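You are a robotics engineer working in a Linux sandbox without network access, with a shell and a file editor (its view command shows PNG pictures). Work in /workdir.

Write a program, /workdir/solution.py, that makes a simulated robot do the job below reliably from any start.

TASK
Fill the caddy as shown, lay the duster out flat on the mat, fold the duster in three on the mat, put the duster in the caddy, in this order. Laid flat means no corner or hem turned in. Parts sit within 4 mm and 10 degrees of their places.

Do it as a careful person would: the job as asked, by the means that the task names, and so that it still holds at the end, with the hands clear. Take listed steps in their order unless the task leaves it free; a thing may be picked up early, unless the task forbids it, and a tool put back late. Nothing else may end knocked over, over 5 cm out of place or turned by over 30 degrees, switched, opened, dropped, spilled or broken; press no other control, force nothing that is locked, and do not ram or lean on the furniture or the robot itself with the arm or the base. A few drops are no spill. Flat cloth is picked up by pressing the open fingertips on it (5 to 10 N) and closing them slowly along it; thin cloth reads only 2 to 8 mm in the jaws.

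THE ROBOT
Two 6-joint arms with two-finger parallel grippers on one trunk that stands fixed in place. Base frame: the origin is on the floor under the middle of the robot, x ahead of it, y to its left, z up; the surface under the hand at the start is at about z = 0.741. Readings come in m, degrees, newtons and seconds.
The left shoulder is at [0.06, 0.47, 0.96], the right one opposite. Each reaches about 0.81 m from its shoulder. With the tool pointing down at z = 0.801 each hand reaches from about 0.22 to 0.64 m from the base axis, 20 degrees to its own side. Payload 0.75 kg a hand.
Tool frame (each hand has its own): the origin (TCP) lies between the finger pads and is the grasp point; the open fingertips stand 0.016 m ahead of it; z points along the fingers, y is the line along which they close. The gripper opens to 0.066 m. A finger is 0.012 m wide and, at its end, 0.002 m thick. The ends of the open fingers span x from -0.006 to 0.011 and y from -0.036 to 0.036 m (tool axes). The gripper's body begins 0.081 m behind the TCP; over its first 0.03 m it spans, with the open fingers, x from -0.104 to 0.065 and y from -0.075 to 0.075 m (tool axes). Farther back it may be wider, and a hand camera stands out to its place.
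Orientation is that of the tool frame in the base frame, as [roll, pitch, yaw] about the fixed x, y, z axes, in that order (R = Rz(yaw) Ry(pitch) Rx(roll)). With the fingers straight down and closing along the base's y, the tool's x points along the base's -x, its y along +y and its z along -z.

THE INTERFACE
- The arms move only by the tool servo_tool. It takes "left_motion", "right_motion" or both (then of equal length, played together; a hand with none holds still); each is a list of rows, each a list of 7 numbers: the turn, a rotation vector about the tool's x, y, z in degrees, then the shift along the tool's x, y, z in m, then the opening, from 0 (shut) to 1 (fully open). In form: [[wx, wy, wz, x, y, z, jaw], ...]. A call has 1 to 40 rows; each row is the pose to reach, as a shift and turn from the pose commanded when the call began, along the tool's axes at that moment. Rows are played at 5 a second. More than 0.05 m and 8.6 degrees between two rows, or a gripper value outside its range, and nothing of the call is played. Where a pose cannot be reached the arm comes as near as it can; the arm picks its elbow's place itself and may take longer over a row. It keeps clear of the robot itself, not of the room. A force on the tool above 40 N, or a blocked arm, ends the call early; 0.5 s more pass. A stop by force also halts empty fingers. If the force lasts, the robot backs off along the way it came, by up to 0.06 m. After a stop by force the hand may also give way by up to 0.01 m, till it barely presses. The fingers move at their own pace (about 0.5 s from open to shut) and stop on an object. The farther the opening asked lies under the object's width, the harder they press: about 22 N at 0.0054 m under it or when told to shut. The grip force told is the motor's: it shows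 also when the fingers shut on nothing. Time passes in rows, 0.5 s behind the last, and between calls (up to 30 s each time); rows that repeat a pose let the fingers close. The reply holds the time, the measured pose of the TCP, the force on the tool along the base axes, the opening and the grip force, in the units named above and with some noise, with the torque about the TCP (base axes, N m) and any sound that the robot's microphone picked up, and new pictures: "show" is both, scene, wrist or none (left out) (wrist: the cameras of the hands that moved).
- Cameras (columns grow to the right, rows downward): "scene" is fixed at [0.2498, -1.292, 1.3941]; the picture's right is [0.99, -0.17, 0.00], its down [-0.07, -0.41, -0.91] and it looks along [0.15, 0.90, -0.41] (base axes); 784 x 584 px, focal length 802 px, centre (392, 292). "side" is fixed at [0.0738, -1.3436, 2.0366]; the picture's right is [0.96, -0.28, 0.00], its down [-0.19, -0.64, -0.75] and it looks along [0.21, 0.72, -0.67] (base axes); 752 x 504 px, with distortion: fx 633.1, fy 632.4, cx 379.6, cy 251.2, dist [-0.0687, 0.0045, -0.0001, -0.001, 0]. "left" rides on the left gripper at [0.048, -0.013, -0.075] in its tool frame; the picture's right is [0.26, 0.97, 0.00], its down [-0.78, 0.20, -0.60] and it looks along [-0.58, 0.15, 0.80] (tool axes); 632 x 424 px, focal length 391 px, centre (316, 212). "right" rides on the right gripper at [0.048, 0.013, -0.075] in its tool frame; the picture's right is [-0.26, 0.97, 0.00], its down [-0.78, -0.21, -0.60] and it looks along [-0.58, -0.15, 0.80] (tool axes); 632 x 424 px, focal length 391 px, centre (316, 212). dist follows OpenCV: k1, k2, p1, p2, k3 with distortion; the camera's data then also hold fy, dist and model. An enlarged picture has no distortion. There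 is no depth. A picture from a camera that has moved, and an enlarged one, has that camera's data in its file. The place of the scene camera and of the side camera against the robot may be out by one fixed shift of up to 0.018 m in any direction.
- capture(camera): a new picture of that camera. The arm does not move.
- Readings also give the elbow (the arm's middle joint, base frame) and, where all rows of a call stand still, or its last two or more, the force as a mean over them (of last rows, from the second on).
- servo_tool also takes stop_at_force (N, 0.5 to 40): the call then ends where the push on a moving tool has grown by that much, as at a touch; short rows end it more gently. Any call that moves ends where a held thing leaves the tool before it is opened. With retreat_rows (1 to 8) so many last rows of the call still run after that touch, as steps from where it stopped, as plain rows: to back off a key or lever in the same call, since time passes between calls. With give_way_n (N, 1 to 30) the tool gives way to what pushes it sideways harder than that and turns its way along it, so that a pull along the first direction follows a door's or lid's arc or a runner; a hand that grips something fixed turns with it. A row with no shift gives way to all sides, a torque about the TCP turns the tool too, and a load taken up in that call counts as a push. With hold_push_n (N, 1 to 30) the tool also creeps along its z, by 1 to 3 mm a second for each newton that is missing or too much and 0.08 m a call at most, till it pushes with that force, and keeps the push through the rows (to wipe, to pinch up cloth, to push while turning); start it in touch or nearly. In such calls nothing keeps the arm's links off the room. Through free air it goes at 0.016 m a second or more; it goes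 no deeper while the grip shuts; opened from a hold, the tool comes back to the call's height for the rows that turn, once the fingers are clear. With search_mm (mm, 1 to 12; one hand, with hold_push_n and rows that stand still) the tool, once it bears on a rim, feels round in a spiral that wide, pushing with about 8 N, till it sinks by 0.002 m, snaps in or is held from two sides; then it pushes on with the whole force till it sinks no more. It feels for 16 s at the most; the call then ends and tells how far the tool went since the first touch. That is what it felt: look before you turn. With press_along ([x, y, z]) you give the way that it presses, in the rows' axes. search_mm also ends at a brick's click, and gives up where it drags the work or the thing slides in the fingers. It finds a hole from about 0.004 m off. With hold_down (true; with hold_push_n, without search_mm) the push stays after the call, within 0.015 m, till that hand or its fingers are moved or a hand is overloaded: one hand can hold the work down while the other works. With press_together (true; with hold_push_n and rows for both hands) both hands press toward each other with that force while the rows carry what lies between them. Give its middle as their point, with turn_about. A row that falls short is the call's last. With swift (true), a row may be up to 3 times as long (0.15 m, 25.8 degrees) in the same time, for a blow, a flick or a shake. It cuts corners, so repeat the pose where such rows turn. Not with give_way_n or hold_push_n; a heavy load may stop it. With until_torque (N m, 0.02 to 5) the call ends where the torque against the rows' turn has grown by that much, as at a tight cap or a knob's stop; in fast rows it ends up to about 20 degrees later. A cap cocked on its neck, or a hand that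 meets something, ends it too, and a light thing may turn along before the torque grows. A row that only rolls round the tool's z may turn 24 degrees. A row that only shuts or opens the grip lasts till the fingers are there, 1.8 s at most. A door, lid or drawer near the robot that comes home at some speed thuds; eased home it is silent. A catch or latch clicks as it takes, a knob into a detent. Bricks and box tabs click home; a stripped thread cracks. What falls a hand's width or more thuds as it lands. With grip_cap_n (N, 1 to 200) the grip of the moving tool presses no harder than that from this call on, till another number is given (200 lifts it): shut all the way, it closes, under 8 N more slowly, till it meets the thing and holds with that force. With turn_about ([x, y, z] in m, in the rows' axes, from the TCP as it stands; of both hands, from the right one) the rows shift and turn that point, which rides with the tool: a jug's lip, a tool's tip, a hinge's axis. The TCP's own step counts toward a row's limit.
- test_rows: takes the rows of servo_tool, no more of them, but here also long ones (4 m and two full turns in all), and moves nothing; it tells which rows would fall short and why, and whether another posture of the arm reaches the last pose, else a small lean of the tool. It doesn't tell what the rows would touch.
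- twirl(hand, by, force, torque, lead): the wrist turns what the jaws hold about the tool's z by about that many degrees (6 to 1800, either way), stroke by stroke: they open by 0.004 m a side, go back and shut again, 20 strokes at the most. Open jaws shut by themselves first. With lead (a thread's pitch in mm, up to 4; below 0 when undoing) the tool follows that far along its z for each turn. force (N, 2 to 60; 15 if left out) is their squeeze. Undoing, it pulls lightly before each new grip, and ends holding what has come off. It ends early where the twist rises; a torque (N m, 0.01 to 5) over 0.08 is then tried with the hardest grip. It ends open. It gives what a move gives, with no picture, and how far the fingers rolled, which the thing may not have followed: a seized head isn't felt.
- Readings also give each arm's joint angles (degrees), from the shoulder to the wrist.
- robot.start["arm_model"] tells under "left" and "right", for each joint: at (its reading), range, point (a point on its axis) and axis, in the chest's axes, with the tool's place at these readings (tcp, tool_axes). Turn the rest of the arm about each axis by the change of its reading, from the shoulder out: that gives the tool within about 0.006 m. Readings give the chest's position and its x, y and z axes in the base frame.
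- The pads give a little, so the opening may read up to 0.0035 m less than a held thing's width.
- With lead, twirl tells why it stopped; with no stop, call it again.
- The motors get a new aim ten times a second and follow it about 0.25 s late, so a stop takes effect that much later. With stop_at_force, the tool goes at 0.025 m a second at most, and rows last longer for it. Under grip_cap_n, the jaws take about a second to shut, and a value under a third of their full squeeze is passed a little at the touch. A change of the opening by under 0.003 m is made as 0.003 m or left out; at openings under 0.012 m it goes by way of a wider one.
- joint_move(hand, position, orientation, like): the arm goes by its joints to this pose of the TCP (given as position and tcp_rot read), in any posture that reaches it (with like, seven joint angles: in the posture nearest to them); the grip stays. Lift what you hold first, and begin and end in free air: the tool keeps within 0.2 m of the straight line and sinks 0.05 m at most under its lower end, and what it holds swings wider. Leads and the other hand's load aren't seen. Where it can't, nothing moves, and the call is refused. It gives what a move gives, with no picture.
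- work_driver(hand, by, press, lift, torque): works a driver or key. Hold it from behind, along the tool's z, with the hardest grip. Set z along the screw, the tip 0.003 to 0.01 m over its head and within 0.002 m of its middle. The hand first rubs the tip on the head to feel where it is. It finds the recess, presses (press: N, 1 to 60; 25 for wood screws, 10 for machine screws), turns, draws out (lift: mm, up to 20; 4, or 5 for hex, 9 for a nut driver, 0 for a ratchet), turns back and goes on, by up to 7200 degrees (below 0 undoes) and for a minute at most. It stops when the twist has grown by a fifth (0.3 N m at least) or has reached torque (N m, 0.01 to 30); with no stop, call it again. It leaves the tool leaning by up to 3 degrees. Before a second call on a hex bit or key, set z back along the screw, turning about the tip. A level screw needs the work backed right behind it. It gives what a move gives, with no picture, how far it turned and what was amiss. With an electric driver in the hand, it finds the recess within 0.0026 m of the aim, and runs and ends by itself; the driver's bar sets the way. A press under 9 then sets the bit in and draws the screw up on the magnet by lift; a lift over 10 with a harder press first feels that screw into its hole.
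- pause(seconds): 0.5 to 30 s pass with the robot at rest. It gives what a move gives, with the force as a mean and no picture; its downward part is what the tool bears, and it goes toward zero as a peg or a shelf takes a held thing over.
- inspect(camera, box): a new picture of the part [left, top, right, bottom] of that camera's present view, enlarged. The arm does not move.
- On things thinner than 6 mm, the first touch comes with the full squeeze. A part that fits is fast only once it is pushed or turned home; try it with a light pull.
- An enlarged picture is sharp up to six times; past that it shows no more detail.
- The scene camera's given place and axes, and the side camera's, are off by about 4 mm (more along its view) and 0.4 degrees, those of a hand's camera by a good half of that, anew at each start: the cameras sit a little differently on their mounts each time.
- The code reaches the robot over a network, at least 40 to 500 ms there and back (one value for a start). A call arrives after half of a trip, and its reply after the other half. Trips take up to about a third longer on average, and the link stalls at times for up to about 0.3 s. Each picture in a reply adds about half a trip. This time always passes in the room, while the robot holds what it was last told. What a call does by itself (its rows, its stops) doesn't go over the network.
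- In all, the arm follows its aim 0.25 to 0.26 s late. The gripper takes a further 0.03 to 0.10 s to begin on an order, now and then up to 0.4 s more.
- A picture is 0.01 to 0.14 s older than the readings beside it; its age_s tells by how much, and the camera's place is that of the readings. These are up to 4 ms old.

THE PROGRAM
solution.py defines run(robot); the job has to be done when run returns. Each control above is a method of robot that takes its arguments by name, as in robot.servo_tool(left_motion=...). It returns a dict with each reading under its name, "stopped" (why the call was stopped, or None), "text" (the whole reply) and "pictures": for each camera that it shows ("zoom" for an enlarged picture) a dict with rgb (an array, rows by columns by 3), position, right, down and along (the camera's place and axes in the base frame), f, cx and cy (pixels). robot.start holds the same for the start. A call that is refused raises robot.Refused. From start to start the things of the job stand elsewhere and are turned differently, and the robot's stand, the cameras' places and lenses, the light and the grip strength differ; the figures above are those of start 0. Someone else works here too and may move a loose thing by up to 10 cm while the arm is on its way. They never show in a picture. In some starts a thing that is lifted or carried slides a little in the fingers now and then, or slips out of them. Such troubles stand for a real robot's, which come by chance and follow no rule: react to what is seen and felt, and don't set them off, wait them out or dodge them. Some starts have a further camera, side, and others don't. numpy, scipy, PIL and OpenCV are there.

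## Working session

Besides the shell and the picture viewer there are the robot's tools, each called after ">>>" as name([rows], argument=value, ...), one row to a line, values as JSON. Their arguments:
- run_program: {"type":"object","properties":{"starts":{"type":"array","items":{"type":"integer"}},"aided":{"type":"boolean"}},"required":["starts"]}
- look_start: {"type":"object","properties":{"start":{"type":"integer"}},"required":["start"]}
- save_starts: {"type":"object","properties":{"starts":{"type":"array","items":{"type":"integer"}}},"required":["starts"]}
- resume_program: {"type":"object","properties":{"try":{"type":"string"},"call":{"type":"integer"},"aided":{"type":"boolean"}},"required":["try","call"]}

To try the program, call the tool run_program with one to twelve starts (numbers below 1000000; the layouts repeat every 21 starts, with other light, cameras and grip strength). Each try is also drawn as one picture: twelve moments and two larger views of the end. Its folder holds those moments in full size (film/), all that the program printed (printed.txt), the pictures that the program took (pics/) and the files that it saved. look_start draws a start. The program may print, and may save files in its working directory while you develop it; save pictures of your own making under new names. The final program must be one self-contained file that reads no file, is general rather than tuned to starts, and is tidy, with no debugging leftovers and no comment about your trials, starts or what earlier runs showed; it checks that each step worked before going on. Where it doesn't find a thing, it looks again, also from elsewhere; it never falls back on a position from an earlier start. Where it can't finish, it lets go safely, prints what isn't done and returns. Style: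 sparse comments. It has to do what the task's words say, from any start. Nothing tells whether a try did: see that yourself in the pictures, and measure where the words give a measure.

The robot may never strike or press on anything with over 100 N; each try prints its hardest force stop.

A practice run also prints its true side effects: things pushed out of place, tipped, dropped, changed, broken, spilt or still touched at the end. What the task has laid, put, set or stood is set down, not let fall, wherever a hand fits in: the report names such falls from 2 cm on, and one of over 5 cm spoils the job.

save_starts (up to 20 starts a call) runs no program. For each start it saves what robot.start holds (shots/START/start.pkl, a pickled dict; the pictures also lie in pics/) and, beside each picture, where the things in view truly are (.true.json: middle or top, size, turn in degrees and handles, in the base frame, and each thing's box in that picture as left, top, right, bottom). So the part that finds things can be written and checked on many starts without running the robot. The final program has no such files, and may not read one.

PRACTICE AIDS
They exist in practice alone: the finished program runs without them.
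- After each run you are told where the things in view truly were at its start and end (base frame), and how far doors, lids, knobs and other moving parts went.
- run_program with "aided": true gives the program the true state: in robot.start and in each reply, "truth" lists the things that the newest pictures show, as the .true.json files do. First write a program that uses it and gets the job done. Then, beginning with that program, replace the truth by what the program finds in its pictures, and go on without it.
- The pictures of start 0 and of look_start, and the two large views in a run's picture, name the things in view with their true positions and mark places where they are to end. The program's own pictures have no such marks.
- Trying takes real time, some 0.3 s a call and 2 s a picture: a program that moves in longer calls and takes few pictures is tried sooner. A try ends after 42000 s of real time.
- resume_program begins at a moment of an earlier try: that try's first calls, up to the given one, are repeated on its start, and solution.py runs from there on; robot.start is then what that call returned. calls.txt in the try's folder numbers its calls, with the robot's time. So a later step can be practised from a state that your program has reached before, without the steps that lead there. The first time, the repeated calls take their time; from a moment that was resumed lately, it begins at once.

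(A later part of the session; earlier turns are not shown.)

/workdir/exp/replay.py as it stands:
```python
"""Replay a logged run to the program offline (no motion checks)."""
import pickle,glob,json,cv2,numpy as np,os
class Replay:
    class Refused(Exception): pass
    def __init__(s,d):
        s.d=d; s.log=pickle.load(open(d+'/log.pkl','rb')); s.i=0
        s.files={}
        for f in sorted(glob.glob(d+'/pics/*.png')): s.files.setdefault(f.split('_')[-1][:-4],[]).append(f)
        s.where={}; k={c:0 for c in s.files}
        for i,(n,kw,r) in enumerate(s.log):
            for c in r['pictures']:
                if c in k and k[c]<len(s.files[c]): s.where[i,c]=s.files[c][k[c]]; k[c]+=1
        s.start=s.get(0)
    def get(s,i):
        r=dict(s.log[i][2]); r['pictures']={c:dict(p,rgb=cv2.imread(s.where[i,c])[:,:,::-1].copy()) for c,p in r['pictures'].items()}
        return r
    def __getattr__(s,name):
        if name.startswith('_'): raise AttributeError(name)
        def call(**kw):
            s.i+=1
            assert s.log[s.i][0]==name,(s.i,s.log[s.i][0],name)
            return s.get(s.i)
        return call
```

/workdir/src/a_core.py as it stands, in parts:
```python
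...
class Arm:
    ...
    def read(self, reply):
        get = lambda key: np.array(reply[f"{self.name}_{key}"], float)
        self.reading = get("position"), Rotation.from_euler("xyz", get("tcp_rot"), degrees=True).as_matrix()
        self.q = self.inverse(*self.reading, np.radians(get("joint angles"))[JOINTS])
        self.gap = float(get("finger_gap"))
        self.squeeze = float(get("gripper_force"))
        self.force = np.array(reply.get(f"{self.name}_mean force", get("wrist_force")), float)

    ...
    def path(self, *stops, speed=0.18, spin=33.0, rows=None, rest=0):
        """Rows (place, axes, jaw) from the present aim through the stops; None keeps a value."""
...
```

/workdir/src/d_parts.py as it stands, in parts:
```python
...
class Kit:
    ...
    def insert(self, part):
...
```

```bash
cd /workdir && cat build.sh final.py exp/harness.py exp/parts1.py exp/e15.py exp/rv.py exp/pics.py; ls runs | tail -30
```

```text
cat src/a_core.py src/b_bench.py src/c_sight.py src/d_parts.py src/e_cloth.py exp/harness.py exp/parts1.py $1 > solution.py
import re
s='\n\n'.join(open(f'src/{n}.py').read().strip('\n')+'\n' for n in 'a_core b_bench c_sight d_parts e_cloth f_run'.split())
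s=''.join(l for l in s.splitlines(True) if not l.rstrip().endswith('#D'))
open('solution.py','w').write(s)
import re, pickle, time, os, sys, traceback
np.set_printoptions(precision=4, suppress=True, linewidth=170)
class Tap:
    def __init__(s, robot):
        s._r=robot; s.start=robot.start; s.Refused=robot.Refused; s.log=[]; s.t0=time.time(); s.last=robot.start; s.truth=robot.start.get('truth',[]); s.time=robot.start.get('time',0)
        s.log.append(('start',{},s.strip(robot.start)))
    def strip(s,r):
        e={k:v for k,v in r.items() if k!='pictures'}
        e['pictures']={c:{a:b for a,b in p.items() if a!='rgb'} for c,p in r.get('pictures',{}).items()}; e['wall']=time.time()-s.t0
        return e
    def __getattr__(s,name):
        f=getattr(s._r,name)
        def call(**kw):
            r=f(**kw); s.log.append((name,kw,s.strip(r))); s.truth=r.get('truth',s.truth)
            if 'time' in r: s.last=r; s.time=r['time']
            if r.get('stopped'): say('STOPPED',r['stopped'][:150])
            return r
        return call
    @property
    def n(s): return len(s.log)-1
TAP=None
START=int((os.getcwd().split('start')[-1] or '0').split('_')[0]) if 'start' in os.getcwd() else 0
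def truth(name,key=None):
    for t in TAP.truth:
        if t['name']==name and (key is None or key in t): return t
def say(*a):
    with open('notes.txt','a') as f: print(f'[{TAP.n} t={TAP.time:.0f}]',re.sub(r'\s+',' ',re.sub(r'np\.(float|int)(64|32)|array','',' '.join(map(str,a)))).replace('( ','(').replace('[ ','['),file=f)
def show(arm,t=''):
    p,R=arm.pose; a,A=arm.aim
    say(t,arm.name,'p',p,'err',((p-a)*1e3).round(1),np.degrees(turn_of(R@A.T)).round(1),'F',arm.force.round(1),'gap',arm.gap,arm.squeeze)
def dump(obj,name):
    import io
    class P(pickle.Pickler):
        def persistent_id(s,o):
            if o is TAP: return 'robot'
            if isinstance(o,type) and o.__module__==__name__: return 'cls:'+o.__name__
            return None
        def reducer_override(s,o):
            if type(o).__module__==__name__ and not isinstance(o,type) and hasattr(o,'__dict__') and not callable(o):
                return (object.__new__,(type(o),),o.__dict__)
            return NotImplemented
    with open(f'ck_{name}_{TAP.n}.pkl','wb') as f: P(f).dump(obj)
    say('checkpoint',name)
def load(path):
    class U(pickle.Unpickler):
        def persistent_load(s,pid): return TAP if pid=='robot' else globals()[pid[4:]]
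    return U(open(path,'rb')).load()
def run(robot):
    global TAP
    TAP=Tap(robot)
    try: main(TAP)
    except Exception: say('CRASH',traceback.format_exc()[-900:]); print('crash')
    finally:
        say('end'); pickle.dump(TAP.log,open('log.pkl','wb'))
TRUE_NAMES={'oil bottle':'small oil bottle','dark stick':'dark filler stick','pale stick':'pale filler stick','cork block':'cork rubbing block','beeswax tin':'beeswax tin'}
def true_error(part,place,mat):
    t=truth(TRUE_NAMES[part.name]); m=[x for x in TAP.start.get('truth',[]) if x['name']=='mat']
    if t is None or place is None or not m: return ''
    return 'TRUE',((place[:2]-t['centre'][:2]-mat[:2]+m[0]['top'][:2])*1e3).round(),'z',round((place[2]-t['foot_top_z'][0])*1e3),t['foot_top_z'][0],'tilt',t['tilt'],'' if part.round else round(wrap(place[3]-t['yaw'],180),1)
def closeup(rig,p,t='',half=0.06):
    v=rig.view('scene',rig.robot.start['pictures']['scene']); uv=v.project(p); r=half*v.f[0]/norm(p-v.c)*np.array([1.33,1])
    lim=np.array(v.rgb.shape[1::-1])-1; lo,hi=np.clip(uv-r,0,lim-20),np.clip(uv+r,20,lim)
    try: rig.robot.inspect(camera='scene',box=[int(x) for x in np.r_[lo,hi]])
    except Exception as e: say('nozoom',e)
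    duster(t)
def duster(t=''):
    d=truth('duster')
    if d: say(t,'duster',d['own_corners'],d['lies_open'],d['top_z'])
FAULTS={}
def fault(rig,arm,t):
    f=FAULTS.get(t)
    if f and f(rig,arm): del FAULTS[t]; say('FAULT',t)
def plain(robot):
    rig, kit, D = Rig(robot), None, None
    try:
        kit = Kit(rig, *survey_bench(rig))
        dump((rig, kit), 'survey')  #D
        kit.fill()
        dump((rig, kit), 'filled')  #D
        D = Duster(rig, kit)
        D.finish()
        print("done")
    except Failed as failure:
        steps = ["fill the caddy", "lay the duster flat", "fold the duster", "put the duster in the caddy"]
        done = {"loose": 1, "flat": 2}.get(D.stage, 3) if D else 0
        print(f"{failure}; not done: {', '.join(steps[done:])}")
        say('FAILED', failure)  #D
        if kit:
            with suppress(Failed):
                (D or kit).release()
    with suppress(Failed):
        rig.play({arm: arm.path(park(arm)[:2]) for arm in rig.arms})
main=plain
"""Recorded views with the run's calibration."""
import sys,glob,pickle,importlib.util,numpy as np,cv2,os
sys.path.insert(0,'/workdir/exp'); from replay import Replay; from tools import montage
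spec=importlib.util.spec_from_file_location('solution','/workdir/solution.py'); M=importlib.util.module_from_spec(spec); sys.modules['solution']=M; spec.loader.exec_module(M)
M.say=lambda *a:None
class T: start={}; truth=[]
M.TAP=T
class RV:
    def __init__(s,run):
        s.d='/workdir/runs/'+run.replace('_','_start'); s.R=Replay(s.d); o=M.load(glob.glob(s.d+'/ck_survey*')[0]); s.rig,s.kit=o[:2]
        s.gauge=np.r_[s.kit.mat[:2]-[t for l in s.R.log[:19] for t in l[2].get('truth',[]) if t['name']=='mat' and 'top' in t][0]['top'][:2],0] if 'truth' in s.R.log[0][2] else np.zeros(3)
    def shots(s,cam=None): return [k[0] for k in s.R.where if k[0]>18 and (cam is None or k[1]==cam)]
    def view(s,i):
        j=i
        while 'left_position' not in s.R.log[j][2]: j-=1
        for a in s.rig.arms: a.read(s.R.log[j][2])
        (c,p),=s.R.get(i)['pictures'].items()
        return s.rig.view(s.R.log[i][1]['camera'],p)
    def sight(s,i): return M.Sight(s.view(i))
    def truth(s,i,name,key=None):
        for j in range(i,-1,-1):
            for t in s.R.log[j][2].get('truth',[]):
                if t['name']==name and (key is None or key in t): return t
def bgr(v): return np.ascontiguousarray(np.clip(v.rgb,0,255).astype(np.uint8)[:,:,::-1])
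def dots(im,v,P,c=(0,0,255),r=1):
    for u in v.project(P): cv2.circle(im,tuple(np.clip(u*8,-1e5,1e5).round().astype(int)),r*8,c,-1,cv2.LINE_AA,3)
"""pics.py out cols width crop(l,t,r,b|-) run:callidx[:cam] ..."""
import sys; sys.path.insert(0,'/workdir/exp')
from replay import *; from tools import montage
R={}; ims=[]; lab=[]
for a in sys.argv[5:]:
    run,idx=a.split(':'); r=R.get(run) or R.setdefault(run,Replay('runs/'+run.replace('_','_start')))
    for i in idx.split(','):
        f=[v for k,v in r.where.items() if k[0]==int(i)][0]; im=cv2.imread(f)
        if sys.argv[4]!='-': l,t,rr,b=map(int,sys.argv[4].split(',')); im=im[t:b,l:rr]
        ims.append(im); lab.append(f'{run}:{i}')
montage(ims,sys.argv[1],int(sys.argv[2]),int(sys.argv[3]),lab)
017_start48
017_start49
017_start50
017_start51
017_start58
017_start59
018_start64
018_start65
018_start66
018_start69
018_start72
018_start73
018_start75
018_start76
018_start78
018_start79
018_start85
018_start86
019_start100
019_start101
019_start102
019_start103
019_start104
019_start105
019_start106
019_start107
019_start108
019_start109
019_start110
019_start111
```

```bash
cd /workdir && cut -c1-330 runs/019_start107/notes.txt | head -70; ls runs/019_start107 runs/019_start107/pics | head -80 | tr '\n' ' '
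```

```text
[18 t=22] note oil bottle [(0.3, ([0.365, 0.408, 0.74 , 180. ]), 0)] ('TRUE', ([0., 2.]), 'z', 0, 0.74, 'tilt', 0, '')
[18 t=22] note dark stick [(0.74, ([0.312, 0.297, 0.74 , 180. ]), 0)] ('TRUE', ([1., -0.]), 'z', 0, 0.74, 'tilt', 0, '')
[18 t=22] note pale stick [(0.65, ([0.379, 0.317, 0.74 , 180. ]), 0)] ('TRUE', ([0., 0.]), 'z', 0, 0.74, 'tilt', 0, '')
[18 t=22] note cork block [(0.55, ([0.306, 0.452, 0.74 , 183.5 ]), 0)] ('TRUE', ([1., 0.]), 'z', 0, 0.74, 'tilt', 0, (0.5))
[18 t=22] note beeswax tin [(0.54, ([0.296, 0.368, 0.74 , 180. ]), 0)] ('TRUE', ([0., -0.]), 'z', 0, 0.74, 'tilt', 0, '')
[18 t=22] caddy 0.85 [0.432 -0.3543 0.77 -0.8 ] None
[18 t=22] checkpoint survey
[20 t=31] note oil bottle [(0.35, ([0.365, 0.406, 0.74 , 180. ]), 0)] ('TRUE', ([0., -1.]), 'z', 0, 0.74, 'tilt', 0, '')
[22 t=32] note oil bottle [(0.32, ([0.365, 0.407, 0.74 , 180. ]), 0)] ('TRUE', ([-0., -0.]), 'z', 0, 0.74, 'tilt', 0, '')
[23 t=35] grasp left p [0.3682 0.4058 0.7761] err [0.1 -0.2 0.1] [-0.1 -0.1 -0.1] F [1.9 -0.7 5. ] gap 0.044 0.1
[24 t=37] shut left p [0.3677 0.4063 0.775 ] err [-0.4 0.3 -1. ] [-0.1 0. -0.3] F [0.4 -0.6 4.2] gap 0.0286 33.0
[25 t=39] carried left p [0.3644 0.4069 0.835 ] err [-3.3 0.7 -3. ] [0. 0.6 -0.3] F [-3.5 0.6 -8.5] gap 0.0286 32.9
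[26 t=43] carried left p [0.3362 -0.0018 0.7865] err [4.6 0.8 0.5] [0.5 -0.8 -0.1] F [3.1 -4.8 3.7] gap 0.0286 33.3
[27 t=44] down left p [0.3349 0.0001 0.7783] err [3.3 2.7 0.3] [0.8 -0.6 -0.4] F [2.3 -1.9 9.3] gap 0.0286 33.1
[33 t=54] note oil bottle [(0.37, ([0.334, 0.005, 0.743, 180. ]), 0)] ('TRUE', ([0., 1.]), 'z', 0, 0.743, 'tilt', 0, '')
[36 t=56] note oil bottle [(0.34, ([0.334, 0.005, 0.743, 180. ]), 0)] ('TRUE', ([0., 1.]), 'z', 0, 0.743, 'tilt', 0, '')
[40 t=62] grasp right p [0.3362 0.0081 0.7795] err [0.4 0.3 0.5] [0.1 0.2 -0.2] F [-10. -16.3 3.4] gap 0.044 0.0
[41 t=63] shut right p [0.337 0.0096 0.7793] err [1.2 1.7 0.3] [0.4 0.1 -0.3] F [-0.7 -1.1 5.2] gap 0.0286 32.9
[42 t=63] offset 0.0 60 [-5.7498 0. -36.2801] fit 0.21 [0.3 0.2] ('TRUE', ([0., 0.]), 'z', 0, 0.743, 'tilt', 0, '')
[43 t=66] carried right p [0.3387 0.0099 0.832 ] err [1.8 0.1 3.7] [-0. 0.1 -0.3] F [-2.3 -3.1 -6.8] gap 0.0286 32.5
[44 t=69] carried right p [0.5465 -0.2466 0.8252] err [-2.7 4.3 -3.1] [0.8 0.4 -0.1] F [19.3 10.6 -4.5] gap 0.0286 32.8
[45 t=69] local caddy 0.51 [-0.4 -3.6 0. -1.7] ('TRUE', ([1., 1.]), 'z', 36, 0.753, 'tilt', 2, '')
[60 t=92] TRY oil bo 0.0 OUT 0.0 f10(-1.7,11.2,9.7|5) f10(-1.1,10.2,9.4|10) f10(0.4,9.8,9.5|15) f10(1.0,9.6,9.5|15) s10(3.1,-4.1,9.7|14) d10(3.1,-4.3,9.7|14) s10(5.0,-7.2,9.6|13) d10(5.0,-7.4,9.6|12) s10(3.8,-9.3,9.6|12) d10(3.0,-10.5,9.4|12) s10(7.7,-11.2,9.3|14) d10(7.7,-11.3,9.3|13) s10(3.1,-11.2,9.5|12) d10(3.1,-11.4,9.5|15)
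[61 t=93] carried right p [0.5602 -0.3098 0.8304] err [-0.6 -3.1 -3.9] [-0.1 0.6 -0.3] F [-10. -3.7 0.8] gap 0.027 28.1
[62 t=95] carried right p [0.554 -0.2599 0.827 ] err [2.2 -1.8 -1.3] [-0.2 -0.2 -0.1] F [20.6 8.9 -2.4] gap 0.027 28.2
[63 t=95] local caddy 0.13 [6.2 6.6 0. 1.7] ('TRUE', ([3., -1.]), 'z', 41, 0.75, 'tilt', 12, '')
[64 t=97] carried right p [0.5541 -0.2638 0.9359] err [2.3 -5.8 -0.4] [-0.1 0. -0.5] F [-3.6 -1.2 -6.9] gap 0.027 27.8
[65 t=97] caddy 0.67 [0.4151 -0.3866 0.77 -16. ] [0.4316 -0.3579 0.77 -2.5 ]
[66 t=100] carried right p [0.5561 -0.3156 0.8275] err [0.8 2. -0.8] [0.4 -0.2 0.2] F [6. 2. 4.5] gap 0.0274 28.9
[67 t=100] local caddy 0.54 [-0.8 -2. 0. -0.2] ('TRUE', ([2., -2.]), 'z', 42, 0.749, 'tilt', 13, '')
[83 t=125] TRY oil bo 0.0 OUT 0.0 f10(-3.4,11.1,10.9|3) f10(-0.7,8.6,9.0|9) f10(1.6,8.0,8.9|12) f10(2.8,7.8,8.9|15) f10(2.9,7.7,8.9|14) s10(-0.5,0.4,8.9|12) d10(-0.5,-0.0,8.9|14) s10(2.2,-3.8,8.8|13) d10(2.1,-3.9,8.7|13) s10(0.3,-5.7,8.7|12) d10(0.1,-5.7,8.7|11) s10(4.0,-7.2,8.4|11) d10(3.9,-7.4,8.4|13) s10(1.6,-7.9,8.5|13) d10(
[84 t=126] carried right p [0.5485 -0.3666 0.8297] err [-2.1 -1.9 -4.6] [0.1 0.7 -0.4] F [-11.1 -1.4 -4.1] gap 0.0272 28.2
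[85 t=128] carried right p [0.5553 -0.3227 0.8266] err [0.6 -2.7 -1.7] [-0.5 -0.1 0.3] F [19. 5.3 -2.9] gap 0.0272 28.9
[86 t=128] local caddy 0.14 [-4.4 -5.8 0. -1.1] ('TRUE', ([4., -2.]), 'z', 39, 0.751, 'tilt', 16, '')
[87 t=130] carried right p [0.5544 -0.3249 0.9355] err [-0.3 -4.8 -0.8] [-0.6 -0.2 0. ] F [-2.8 -0.5 -7.2] gap 0.0272 28.0
[88 t=130] caddy 0.67 [0.3915 -0.4126 0.77 -29.2 ] [0.4143 -0.3886 0.77 -16.2 ]
[89 t=133] carried right p [0.5456 -0.3765 0.8294] err [1.8 1. 1.1] [-0.1 -0.3 0.3] F [5.5 1.7 5.2] gap 0.0274 29.2
[90 t=133] local caddy 0.56 [-0.8 -1. 0. -0.5] ('TRUE', ([3., -3.]), 'z', 41, 0.752, 'tilt', 17, '')
[110 t=163] TRY oil bo 0.0 OUT 6.3 f10(-3.8,8.8,8.3|5) f10(-0.5,7.3,8.1|10) f10(1.4,7.5,8.0|12) f10(2.1,7.3,7.9|16) s10(1.7,3.6,7.9|14) d10(1.7,3.4,7.9|14) s10(2.6,-1.7,7.7|12) d10(2.6,-1.8,7.7|16) s10(1.5,-4.5,7.4|13) d10(1.5,-4.6,7.4|12) s10(5.7,-5.9,5.8|10) d10(6.5,-6.2,5.6|15) d5(9.6,-5.1,5.1|16) d0(10.8,-4.2,5.4|16) d0(11.0
[111 t=165] carried right p [0.537 -0.431 0.8306] err [-1.2 -2. -3.6] [-0.3 0.6 0.2] F [-15.5 -0.8 0.4] gap 0.0274 29.4
[111 t=165] MISHAP the oil bottle did not go in
[112 t=166] carried right p [0.5371 -0.4312 0.8297] err [0.4 0. -4.6] [-0.1 0.4 -0.1] F [18.1 2.6 0.5] gap 0.0274 29.0
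[113 t=170] carried right p [0.3382 0.0041 0.7931] err [5.3 -0.9 5.9] [-0.4 -1.4 0.1] F [4.3 5.5 3.9] gap 0.027 28.0
[114 t=171] down right p [0.3359 0.003 0.7773] err [3. -2. -2.] [-0.6 -0.9 0. ] F [2.8 6. 3.8] gap 0.0269 27.3
[123 t=181] note oil bottle [(0.36, ([0.316, -0.028, 0.743, 50. ]), 1)] ('TRUE', ([-7., -9.]), 'z', 6, 0.737, 'tilt', 90, '')
[123 t=181] MISHAP the oil bottle is not where it was
[129 t=188] note oil bottle [(0.34, ([0.316, -0.027, 0.743, 49.5 ]), 1)] ('TRUE', ([-6., -8.]), 'z', 6, 0.737, 'tilt', 90, '')
[132 t=191] note oil bottle [(0.28, ([0.316, -0.028, 0.743, 49.5 ]), 1)] ('TRUE', ([-7., -9.]), 'z', 6, 0.737, 'tilt', 90, '')
[136 t=196] grasp right p [0.3191 -0.0243 0.7648] err [0.8 0.9 0.8] [0.3 -0. -0.1] F [10. 15. -5.2] gap 0.0439 0.1
[137 t=198] shut right p [0.3196 -0.0252 0.7654] err [1.3 -0.1 1.4] [0.2 -0.2 0.1] F [6.6 11.2 -0.8] gap 0.0286 33.0
[138 t=200] carried right p [0.3204 -0.0246 0.7894] err [0.7 0.6 -1. ] [-0.1 0.1 0. ] F [-1.7 -2.4 -7.9] gap 0.0286 33.1
[139 t=204] carried right p [0.3466 -0.0601 0.773 ] err [1. -0.1 -0.4] [-0. -0. -0.2] F [2.2 3.5 2.8] gap 0.0286 33.4
[140 t=206] down right p [0.3455 -0.062 0.7655] err [-0.1 -2. 0.1] [-0.4 0.3 -0.2] F [1.4 0.4 12.4] gap 0.0286 33.2
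[145 t=212] note oil bottle [(0.22, ([0.37 , -0.063, 0.743, -1.5 ]), 1)] ('TRUE', ([33., -1.]), 'z', 6, 0.737, 'tilt', 90, '')
[145 t=212] MISHAP the oil bottle lies the other way round
[151 t=224] note oil bottle [] 
[151 t=224] MISHAP the oil bottle is not where it was
[155 t=229] view right 4.1
[157 t=232] caddy 0.85 [0.3567 -0.4316 0.77 -45.5 ] [0.3907 -0.4136 0.77 -29.7 ]
[157 t=232] seated oil bottle 0.01 0.01 ('TRUE', ([150., -406.]), 'z', 17, 0.737, 'tilt', 90, '')
[157 t=232] view right -9.5
[159 t=235] caddy 0.83 [0.3555 -0.4314 0.77 -45.6 ] [0.3567 -0.4316 0.77 -45.5 ]
[159 t=235] seated oil bottle 0.01 0.0 ('TRUE', ([149., -406.]), 'z', 17, 0.737, 'tilt', 90, '')
[159 t=235] view left -7.7
[161 t=238] note oil bottle [] 
[161 t=238] view left 1.6
[163 t=241] note oil bottle [] 
[163 t=241] view right 1.1
[165 t=245] note oil bottle [(0.52, ([0.35 , -0.063, 0.743, 180. ]), 1)] ('TRUE', ([12., -1.]), 'z', 6, 0.737, 'tilt', 90, '')
[167 t=250] note oil bottle [] 
runs/019_start107: calls.txt ck_survey_18.pkl film film.png log.pkl notes.txt pics printed.txt solution.py  runs/019_start107/pics: 000_left.json 000_left.png 000_right.json 000_right.png 000_scene.json 000_scene.png 000_side.json 000_side.png 002_left.json 002_left.png 003_right.json 003_right.png 006_left.json 006_left.png 007_right.json 007_right.png 009_left.json 009_left.png 010_right.json 010_right.png 013_left.json 013_left.png 014_right.json 014_right.png 016_left.json 016_left.png 017_right.json 017_right.png 020_left.json 020_left.png 021_right.json 021_right.png 024_left.json 024_left.png 026_left.json 026_left.png 041_right.json 041_right.png 044_right.json 044_right.png 051_right.json 051_right.png 055_right.json 055_right.png 077_right.json 077_right.png 080_right.json 080_right.png 082_right.json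 082_right.png 105_right.json 105_right.png 107_right.json 107_right.png 110_right.json 110_right.png 148_right.json 148_right.png 154_right.json 154_right.png 158_right.json 158_right.png 172_right.json 172_right.png 179_right.json 179_right.png 186_right.json 186_right.png 
```

```bash
cd /workdir && cut -c1-230 runs/019_start107/notes.txt | tail -n +71 | head -50; python - <<'E'
import sys; sys.path.insert(0,'exp')
from replay import *
r=Replay('runs/019_start107'); print(sorted(k for k in r.where if k[0]>18))
E
```

```text
[167 t=250] MISHAP the oil bottle is not where it was
[171 t=256] view right 4.1
[173 t=261] caddy 0.84 [0.3562 -0.4316 0.77 -45.6 ] [0.3555 -0.4314 0.77 -45.6 ]
[173 t=261] seated oil bottle 0.01 0.01 ('TRUE', ([150., -406.]), 'z', 17, 0.737, 'tilt', 90, '')
[173 t=261] view right -20.1
[175 t=264] caddy 0.83 [0.3565 -0.4309 0.77 -45.5 ] [0.3562 -0.4316 0.77 -45.6 ]
[175 t=264] seated oil bottle 0.01 0.01 ('TRUE', ([150., -405.]), 'z', 17, 0.737, 'tilt', 90, '')
[175 t=264] view left -7.7
[177 t=267] note oil bottle [] 
[177 t=267] view left 1.6
[179 t=270] note oil bottle [] 
[179 t=270] view right 1.1
[181 t=274] note oil bottle [(0.34, ([0.353, -0.062, 0.743, 180. ]), 1)] ('TRUE', ([15., -0.]), 'z', 6, 0.737, 'tilt', 90, '')
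[183 t=280] note oil bottle [] 
[183 t=280] MISHAP the oil bottle is not where it was
[187 t=285] view right 4.1
[189 t=291] caddy 0.84 [0.3562 -0.4316 0.77 -45.5 ] [0.3565 -0.4309 0.77 -45.5 ]
[189 t=291] seated oil bottle 0.01 0.01 ('TRUE', ([150., -406.]), 'z', 17, 0.737, 'tilt', 90, '')
[189 t=291] view right -20.2
[191 t=293] caddy 0.83 [0.3562 -0.4311 0.77 -45.6 ] [0.3562 -0.4316 0.77 -45.5 ]
[191 t=293] seated oil bottle 0.01 0.01 ('TRUE', ([150., -406.]), 'z', 17, 0.737, 'tilt', 90, '')
[191 t=293] view left -7.7
[193 t=296] note oil bottle [] 
[193 t=296] view left 1.6
[195 t=300] note oil bottle [] 
[195 t=300] view right 1.1
[197 t=304] note oil bottle [(0.5, ([0.35 , -0.063, 0.743, 180. ]), 1)] ('TRUE', ([12., -0.]), 'z', 6, 0.737, 'tilt', 90, '')
[199 t=309] note oil bottle [(0.22, ([0.37 , -0.063, 0.743, -0.5 ]), 1)] ('TRUE', ([33., -1.]), 'z', 6, 0.737, 'tilt', 90, '')
[199 t=309] MISHAP the oil bottle lies the other way round
[199 t=309] FAILED the oil bottle is not in the caddy
[204 t=321] end
[(20, 'left'), (22, 'left'), (33, 'right'), (36, 'right'), (42, 'right'), (45, 'right'), (63, 'right'), (65, 'right'), (67, 'right'), (86, 'right'), (88, 'right'), (90, 'right'), (123, 'right'), (129, 'right'), (132, 'right'), (145, 'right'), (151, 'right'), (157, 'right'), (159, 'right'), (161, 'left'), (163, 'left'), (165, 'right'), (167, 'right'), (173, 'right'), (175, 'right'), (177, 'left'), (179, 'left'), (181, 'right'), (183, 'right'), (189, 'right'), (191, 'right'), (193, 'left'), (195, 'left'), (197, 'right'), (199, 'right')]
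```

```bash
cd /workdir && python exp/pics.py /tmp/a.png 3 520 - 019_107:42,45,123,145,151,165
```

```text
(no output)
```

View /tmp/a.png

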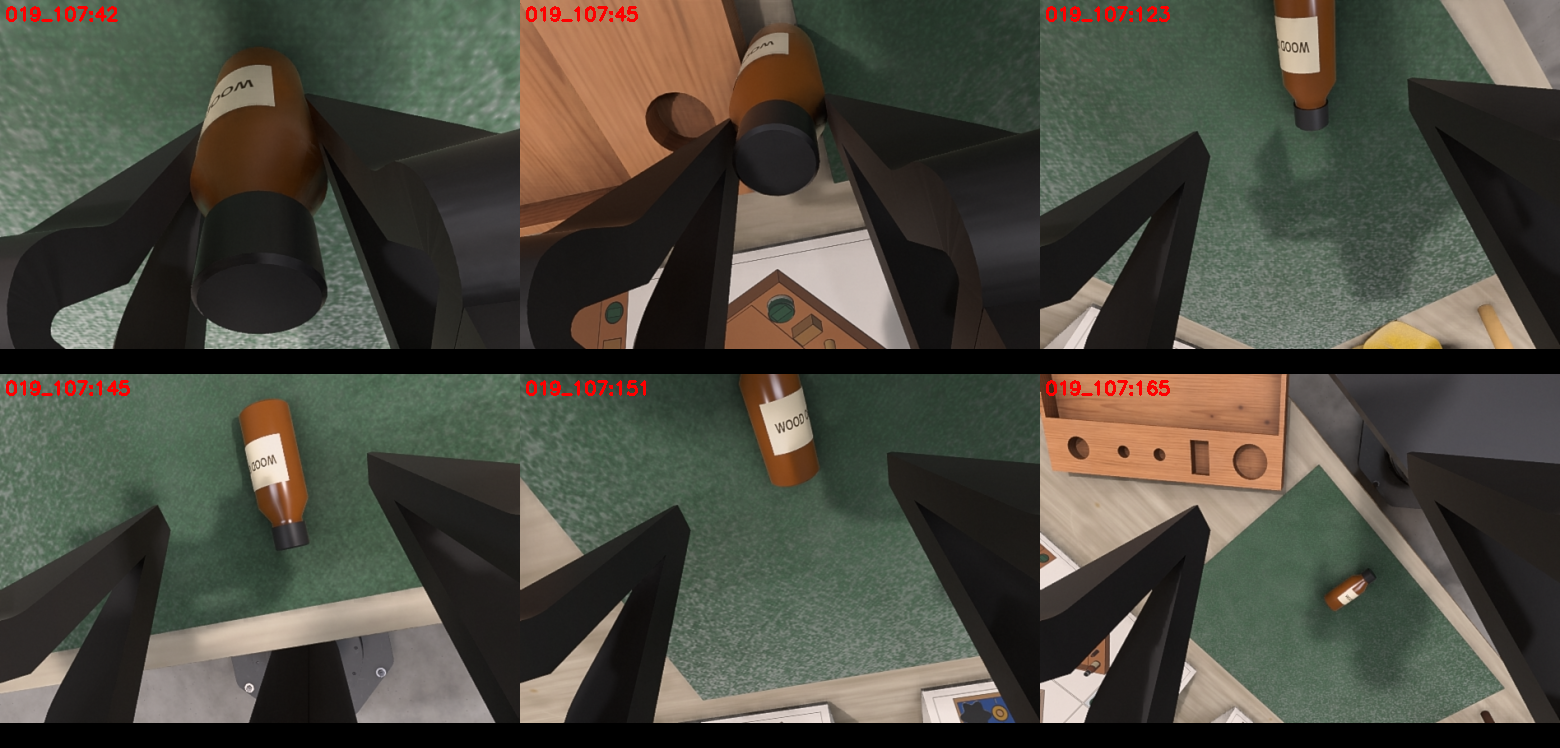

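```bash
cd /workdir && for s in 100 102 110; do echo == $s; grep -n -A40 "checkpoint filled" runs/019_start$s/notes.txt | grep -v "view " | cut -c1-260 | head -24; done
```

```text
== 100
103:[238 t=309] checkpoint filled
105-[240 t=312] see 0.468 0.88 [0.2184 0.2173] [([0.558, 0.314]), ([0.723, 0.362]), ([0.733, 0.417]), ([0.718, 0.529])]
106-[240 t=312]  duster [[0.513, 0.531, 0.741], [0.562, 0.31, 0.746], [0.733, 0.361, 0.742], [0.726, 0.53, 0.742]] 0.51 0.786
107-[242 t=315] corner [0.558 0.314] 62 [(([0. , -0.001]), 63)]
108-[246 t=321] pinch [(0.001, 28.1)]
109-[247 t=325] carried [(0.001, ([-10., 18., 4.]))]
112-[253 t=332] see 0.876 1.0 [0.2771 0.2744] [([0.417, -0.095]), ([0.64, -0.04]), ([0.61 , 0.233]), ([0.345, 0.168])]
113-[253 t=332]  duster [[0.348, 0.169, 0.749], [0.416, -0.095, 0.753], [0.647, -0.044, 0.744], [0.614, 0.232, 0.747]] 0.92 0.767
114-[255 t=337] corner [0.3454 0.1676] -33 [(([-0.001, -0. ]), -27)]
115-[256 t=337] corner [0.4165 -0.0951] 68 [(([0., -0.]), 68)]
116-[262 t=352] pinch [(0.0014, 21.9), (0.0014, 26.3)]
117-[263 t=356] carried [(0.0014, ([-23., 12., -6.])), (0.0014, ([-25., -13., -5.]))]
118-[264 t=360] carried [(0.0014, ([11., -11., -6.])), (0.0014, ([12., 11., -7.]))]
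121-[270 t=368] see 0.922 1.0 [0.2837 0.2812] [([0.374, -0.122]), ([0.637, -0.135]), ([0.648, 0.138]), ([0.375, 0.135])]
122-[270 t=368]  duster [[0.377, 0.134, 0.747], [0.372, -0.118, 0.758], [0.642, -0.14, 0.744], [0.653, 0.137, 0.747]] 0.97 0.76
123-[272 t=372] corner [0.3753 0.1354] -32 [(([-0. , -0.001]), -31)]
124-[273 t=372] corner [0.3737 -0.1224] 48 []
125-[273 t=372] MISHAP the duster's corner is not where it was
128-[277 t=378] see 0.92 1.0 [0.2846 0.2804] [([0.364, -0.106]), ([0.637, -0.134]), ([0.648, 0.138]), ([0.375, 0.135])]
129-[277 t=378]  duster [[0.377, 0.134, 0.747], [0.372, -0.118, 0.758], [0.642, -0.14, 0.744], [0.653, 0.137, 0.747]] 0.97 0.76
130-[279 t=382] corner [0.3752 0.1353] -32 [(([-0. , -0.001]), -30)]
131-[280 t=382] corner [0.3642 -0.1057] 16 []
132-[280 t=382] MISHAP the duster's corner is not where it was
135-[284 t=387] see 0.922 1.0 [0.2849 0.2803] [([0.375, -0.121]), ([0.638, -0.135]), ([0.648, 0.138]), ([0.375, 0.135])]
== 102
107:[257 t=357] checkpoint filled
109-[259 t=360] see 0.991 1.0 [0.298 0.2829] [([0.441, 0.143]), ([0.723, 0.136]), ([0.722, 0.41 ]), ([0.44 , 0.411])]
110-[259 t=360]  duster [[0.444, 0.416, 0.741], [0.444, 0.142, 0.744], [0.724, 0.135, 0.749], [0.725, 0.416, 0.745]] 1.0 0.756
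111-[261 t=363] corner [0.4405 0.1431] 41 [(([0., 0.]), 40)]
112-[267 t=377] pinch [(0.0018, 25.9)]
113-[268 t=380] carried [(0.0018, ([-11., 17., 3.]))]
116-[274 t=388] see 0.988 1.0 [0.291 0.2855] [([0.66 , -0.025]), ([0.571, 0.236]), ([0.306, 0.149])]
117-[274 t=388]  duster [[0.309, 0.149, 0.744], [0.407, -0.095, 0.76], [0.668, -0.026, 0.744], [0.577, 0.24, 0.742]] 1.0 0.76
118-[274 t=388] MISHAP the hands would meet
121-[278 t=391] see 0.983 1.0 [0.293 0.2833] [([0.659, -0.026]), ([0.57 , 0.232]), ([0.306, 0.149])]
122-[278 t=391]  duster [[0.309, 0.149, 0.744], [0.407, -0.095, 0.76], [0.668, -0.026, 0.744], [0.577, 0.24, 0.742]] 1.0 0.76
123-[278 t=391] MISHAP the hands would meet
126-[282 t=395] see 0.984 1.0 [0.2929 0.2832] [([0.66 , -0.025]), ([0.571, 0.232]), ([0.306, 0.149])]
127-[282 t=395]  duster [[0.309, 0.149, 0.744], [0.407, -0.095, 0.76], [0.668, -0.026, 0.744], [0.577, 0.24, 0.742]] 1.0 0.76
128-[282 t=395] MISHAP the hands would meet
131-[286 t=398] see 0.983 1.0 [0.293 0.283] [([0.66 , -0.026]), ([0.57 , 0.232]), ([0.306, 0.148])]
132-[286 t=398]  duster [[0.309, 0.149, 0.744], [0.407, -0.095, 0.76], [0.668, -0.026, 0.744], [0.577, 0.24, 0.742]] 1.0 0.76
133-[286 t=398] MISHAP the hands would meet
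136-[290 t=402] see 0.986 1.0 [0.2928 0.2834] [([0.661, -0.025]), ([0.572, 0.234]), ([0.306, 0.149])]
137-[290 t=402]  duster [[0.309, 0.149, 0.744], [0.407, -0.095, 0.76], [0.668, -0.026, 0.744], [0.577, 0.24, 0.742]] 1.0 0.76
138-[290 t=402] MISHAP the hands would meet
141-[294 t=405] see 0.983 1.0 [0.2928 0.2833] [([0.66 , -0.025]), ([0.571, 0.232]), ([0.306, 0.148])]
142-[294 t=405]  duster [[0.309, 0.149, 0.744], [0.407, -0.095, 0.76], [0.668, -0.026, 0.744], [0.577, 0.24, 0.742]] 1.0 0.76
143-[294 t=405] MISHAP the hands would meet
== 110
103:[260 t=305] checkpoint filled
105-[262 t=307] see 0.966 1.0 [0.297 0.2829] [([0.371, 0.209]), ([0.642, 0.159]), ([0.688, 0.432]), ([0.4 , 0.463])]
106-[262 t=307]  duster [[0.41, 0.464, 0.741], [0.379, 0.205, 0.744], [0.656, 0.151, 0.741], [0.681, 0.429, 0.762]] 0.98 0.762
107-[264 t=310] corner [0.3712 0.2089] 29 [(([-0.001, -0.001]), 31)]
108-[268 t=318] pinch [(0.0012, 25.2)]
109-[269 t=321] carried [(0.0012, ([-10., 17., 4.]))]
112-[275 t=329] see 0.984 1.0 [0.292 0.2852] [([0.405, -0.103]), ([0.635, 0.029]), ([0.492, 0.265]), ([0.252, 0.12 ])]
113-[275 t=329]  duster [[0.259, 0.118, 0.744], [0.408, -0.102, 0.758], [0.647, 0.025, 0.742], [0.5, 0.264, 0.744]] 1.0 0.758
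114-[277 t=332] corner [0.2522 0.1205] -13 [(([-0.002, 0.001]), -10)]
115-[278 t=332] corner [0.405 -0.1029] 82 [(([0.006, -0.002]), 89)]
116-[285 t=346] STOPPED stopped in row 3 (left hand): the held thing left the tool; the commanded pose is now the measured one
117-[286 t=346] pinch [(0.0, 19.9), (0.0015, 32.9)]
118-[289 t=348] corner [0.2506 0.1215] -12 [(([-0.001, -0.006]), -11)]
119-[293 t=354] pinch [(0.0015, 32.8)]
120-[294 t=359] carried [(0.0015, ([-23., 14., -8.])), (0.0015, ([-20., -13., -8.]))]
121-[295 t=363] carried [(0.0015, ([8., -10., -8.])), (0.0015, ([5., 7., -7.]))]
124-[301 t=371] see 0.984 1.0 [0.2861 0.2858] [([0.538, -0.15 ]), ([0.548, 0.126]), ([0.273, 0.135])]
125-[301 t=371]  duster [[0.279, 0.134, 0.747], [0.277, -0.13, 0.76], [0.548, -0.155, 0.744], [0.558, 0.124, 0.744]] 1.0 0.76
126-[301 t=371] checkpoint flat
127-[301 t=371] MISHAP no corner of the duster shows
130-[305 t=375] see 0.773 0.66 [0.2859 0.285 ] [([0.539, -0.151]), ([0.547, 0.125]), ([0.272, 0.134])]
131-[305 t=375]  duster [[0.279, 0.134, 0.747], [0.277, -0.13, 0.76], [0.548, -0.155, 0.744], [0.558, 0.124, 0.744]] 1.0 0.76
134-[308 t=377] see 0.981 0.97 [0.2869 0.2858] [([0.277, -0.135]), ([0.539, -0.15 ]), ([0.548, 0.126]), ([0.272, 0.135])]
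135-[308 t=377]  duster [[0.279, 0.134, 0.747], [0.277, -0.13, 0.76], [0.548, -0.155, 0.744], [0.558, 0.124, 0.744]] 1.0 0.76
```

```bash
cd /workdir && python exp/pics.py /tmp/a.png 3 520 - 019_100:270,273,280 019_102:274 019_110:278,301; ls runs/019_start102/film | head -20
```

```text
00_0s.png
01_30s.png
02_52s.png
03_73s.png
04_97s.png
05_123s.png
06_151s.png
07_191s.png
08_238s.png
09_298s.png
10_375s.png
11_455s.png
```

View /tmp/a.png

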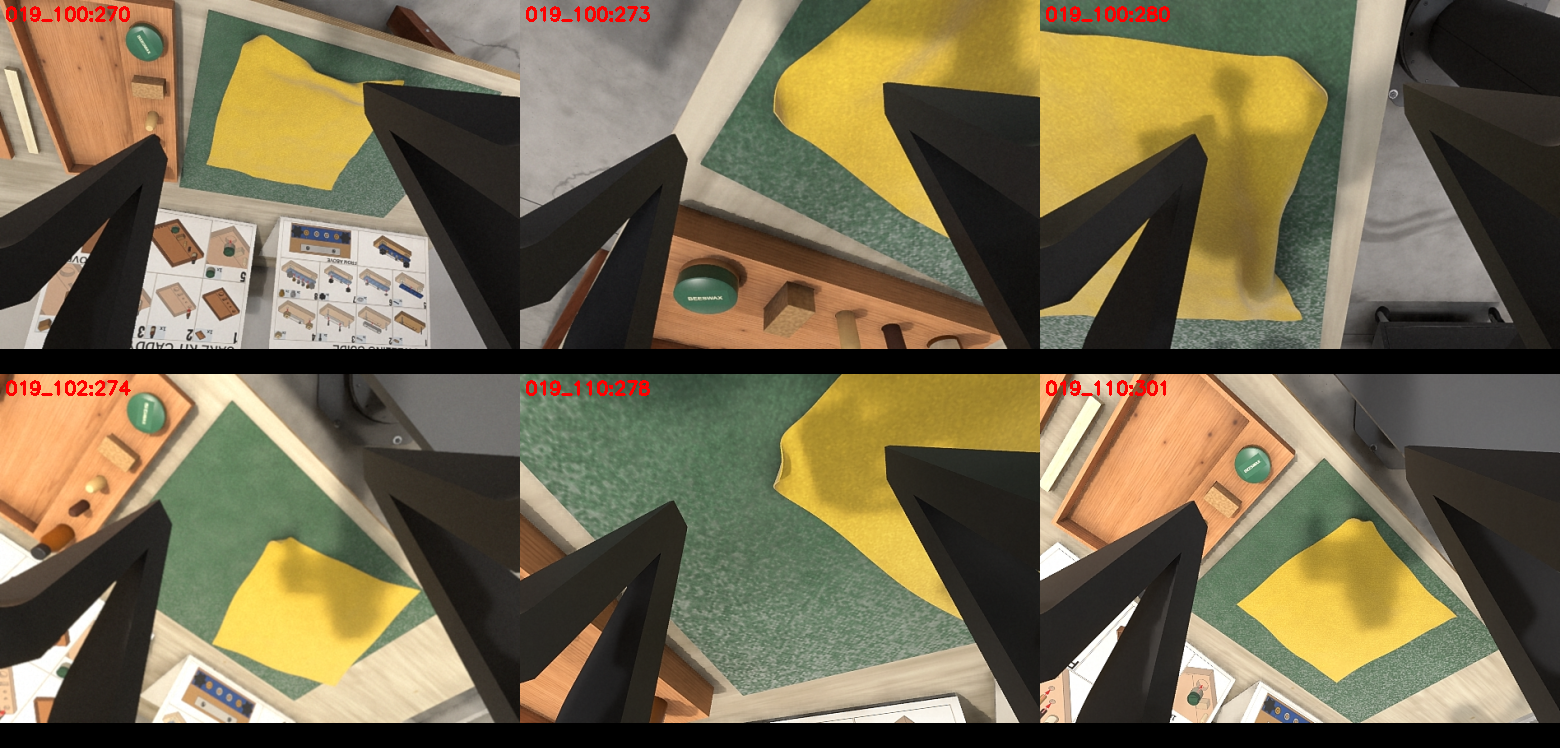

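```bash
cd /workdir && python - <<'E'
import glob,re,ast
for d in sorted(glob.glob('runs/01[89]_*')):
    L=open(d+'/notes.txt').read().split('\n'); out=[]; last=''
    for i,l in enumerate(L):
        if '] carried [' in l: last='F' if l.count('([')==1 else 'S'
        if 'checkpoint folded' in l: last='fold'
        m=re.search(r'\]  duster (\[\[.*\]\]) ([\d.]+) ([\d.]+)',l)
        if m and last:
            c=ast.literal_eval(m[1]); c.sort(key=lambda p:p[0]-0.0*p[1]); n=sorted(c[:2],key=lambda p:-p[1])
            if last=='F': n=[min(c,key=lambda p:p[0]+p[1]*1.5)]
            out.append(last+str([round((p[2]-.743)*1e3) for p in n])+m[2]); last=''
    print(d[5:],' '.join(out[:6]))
E
```

```text
018_start64 F[8]0.75 S[8, 13]1.0 S[11, 16]0.36
018_start65 F[12]0.83 S[12, 16]1.0 S[12, 19]0.36
018_start66 F[7]0.74 S[5, 8]1.0 S[11, 16]0.35
018_start69 F[10]0.75 S[10, 13]0.99 S[12, 9]0.36
018_start72 F[7]0.74 S[7, 8]0.99 S[7, 10]0.38
018_start73 F[10]0.75 S[4, 16]1.0 S[4, 13]0.37
018_start75 F[21]0.74 S[4, 11]1.0 S[13, 21]0.36
018_start76 F[8]0.76 S[10, 8]1.0 S[8, 16]0.38
018_start78 F[10]0.81 S[5, 9]1.0 S[3, 10]0.35
018_start79 F[12]0.75 S[9, 12]1.0 S[12, 14]0.38
018_start85 F[9]0.82 S[5, 10]1.0 S[8, 9]0.37
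018_start86 F[11]0.77 S[6, 13]1.0 S[7, 13]0.38
019_start100 F[10]0.92 S[4, 15]0.97 S[8, 14]0.99 fold[14, 17]0.38 F[4]0.35
019_start101 
019_start102 F[17]1.0
019_start103 F[18]1.0 S[6, 16]1.0 fold[10, 19]0.37 F[4]0.37
019_start104 F[17]1.0 S[5, 16]1.0 fold[8, 15]0.4
019_start105 F[14]1.0 S[7, 17]1.0 fold[7, 13]0.38 F[10]0.38
019_start106 F[11]0.83 S[9, 15]1.0 fold[14, 12]0.38 F[4]0.38
019_start107 
019_start108 F[10]0.81 S[7, 15]1.0 fold[14, 24]0.35 F[4]0.35
019_start109 F[14]1.0 S[7, 14]1.0 fold[8, 18]0.37
019_start110 F[15]1.0 S[4, 17]1.0
019_start111 F[11]0.92 S[5, 12]1.0 fold[11, 17]0.37 F[4]0.36
```

```bash
cd /workdir && python - <<'E'
import glob,re,numpy as np,collections
R=collections.defaultdict(list)
for d in sorted(glob.glob('runs/01[3-9]_*')):
    for l in open(d+'/notes.txt'):
        m=re.search(r'TRY (.{6}) \S+ (IN|OUT) (\S+) (.*)',l)
        if m:
            st=re.findall(r'([dsf])\d+\(([-\d.]+),([-\d.]+),([-\d.]+)\|',m[4]); k=[s[0] for s in st].index('s') if 's' in [s[0] for s in st] else len(st)
            R[m[2]].append((float(st[k-1][3]),d[5:],m[1]))
for k,v in R.items(): z=np.array([x[0] for x in v]); print(k,len(z),np.percentile(z,[0,5,50,95,100])); print(sorted(v)[-6:])
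E
cat exp/t_conf.py
```

```text
IN 161 [-5.1 -3.7 -1.8  3.4  6.7]
[(4.0, '017_start48', 'cork b'), (4.1, '017_start48', 'pale s'), (4.4, '017_start43', 'oil bo'), (5.0, '019_start103', 'cork b'), (5.6, '017_start49', 'oil bo'), (6.7, '017_start43', 'beeswa')]
OUT 49 [-4.3  -3.5  -0.1   7.26  9.5 ]
[(3.6, '017_start48', 'pale s'), (4.5, '017_start46', 'beeswa'), (6.3, '017_start59', 'beeswa'), (7.9, '019_start107', 'oil bo'), (8.9, '019_start107', 'oil bo'), (9.5, '019_start107', 'oil bo')]
import sys; sys.path.insert(0,'/workdir/exp')
from rv import *
import re,collections
res=collections.defaultdict(list); rng=np.random.default_rng(0); Z=np.zeros((1,3))
for d in sorted(glob.glob('/workdir/runs/019_start*'))[int(sys.argv[1])::2]:
    run=d.split('/')[-1].replace('_start','_'); r=RV(run)
    for l in open(d+'/notes.txt'):
        m=re.match(r'\[(\d+) t=\d+\] note (\w+ \w+)',l)
        if not m or int(m[1])<19 or run=='019_107' and int(m[1])>100: continue
        i=int(m[1]); p=[q for q in M.PARTS if q.name==m[2]][0]; t=r.truth(i,M.TRUE_NAMES[p.name]); c=np.array(t['centre'][:2])+r.gauge[:2]; s=r.sight(i)
        if not s.view.inside(s.view.project(np.r_[c,0.76]),20) or s.view.c[2]>0.99: continue
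        z=r.kit.floor(c)
        def conf(q,c):
            f,pl=q.find([s],c,(0.03,0.03),z)
            return [f]+[0 if pl is None else q.scorer([s])(pl,Z,st)[0] for st in(0.001,0.002)],pl
        f,pl=conf(p,c); res['true '+p.name].append(f)
        for q in p.fallen: res['asfallen '+p.name].append(np.array(conf(q,c)[0])-f)
        q=M.PARTS[(M.PARTS.index(p)+rng.integers(1,5))%5]; tq=r.truth(i,M.TRUE_NAMES[q.name])
        if M.norm(np.array(tq['centre'][:2])-c)>0.07: res['other '+q.name].append(conf(q,c)[0])
        c2=c+0.09*M.heading(rng.uniform(0,360)); res['off '+p.name].append(conf(p,c2)[0])
pickle.dump(dict(res),open(f'/tmp/conf{sys.argv[1]}.pkl','wb'))
```

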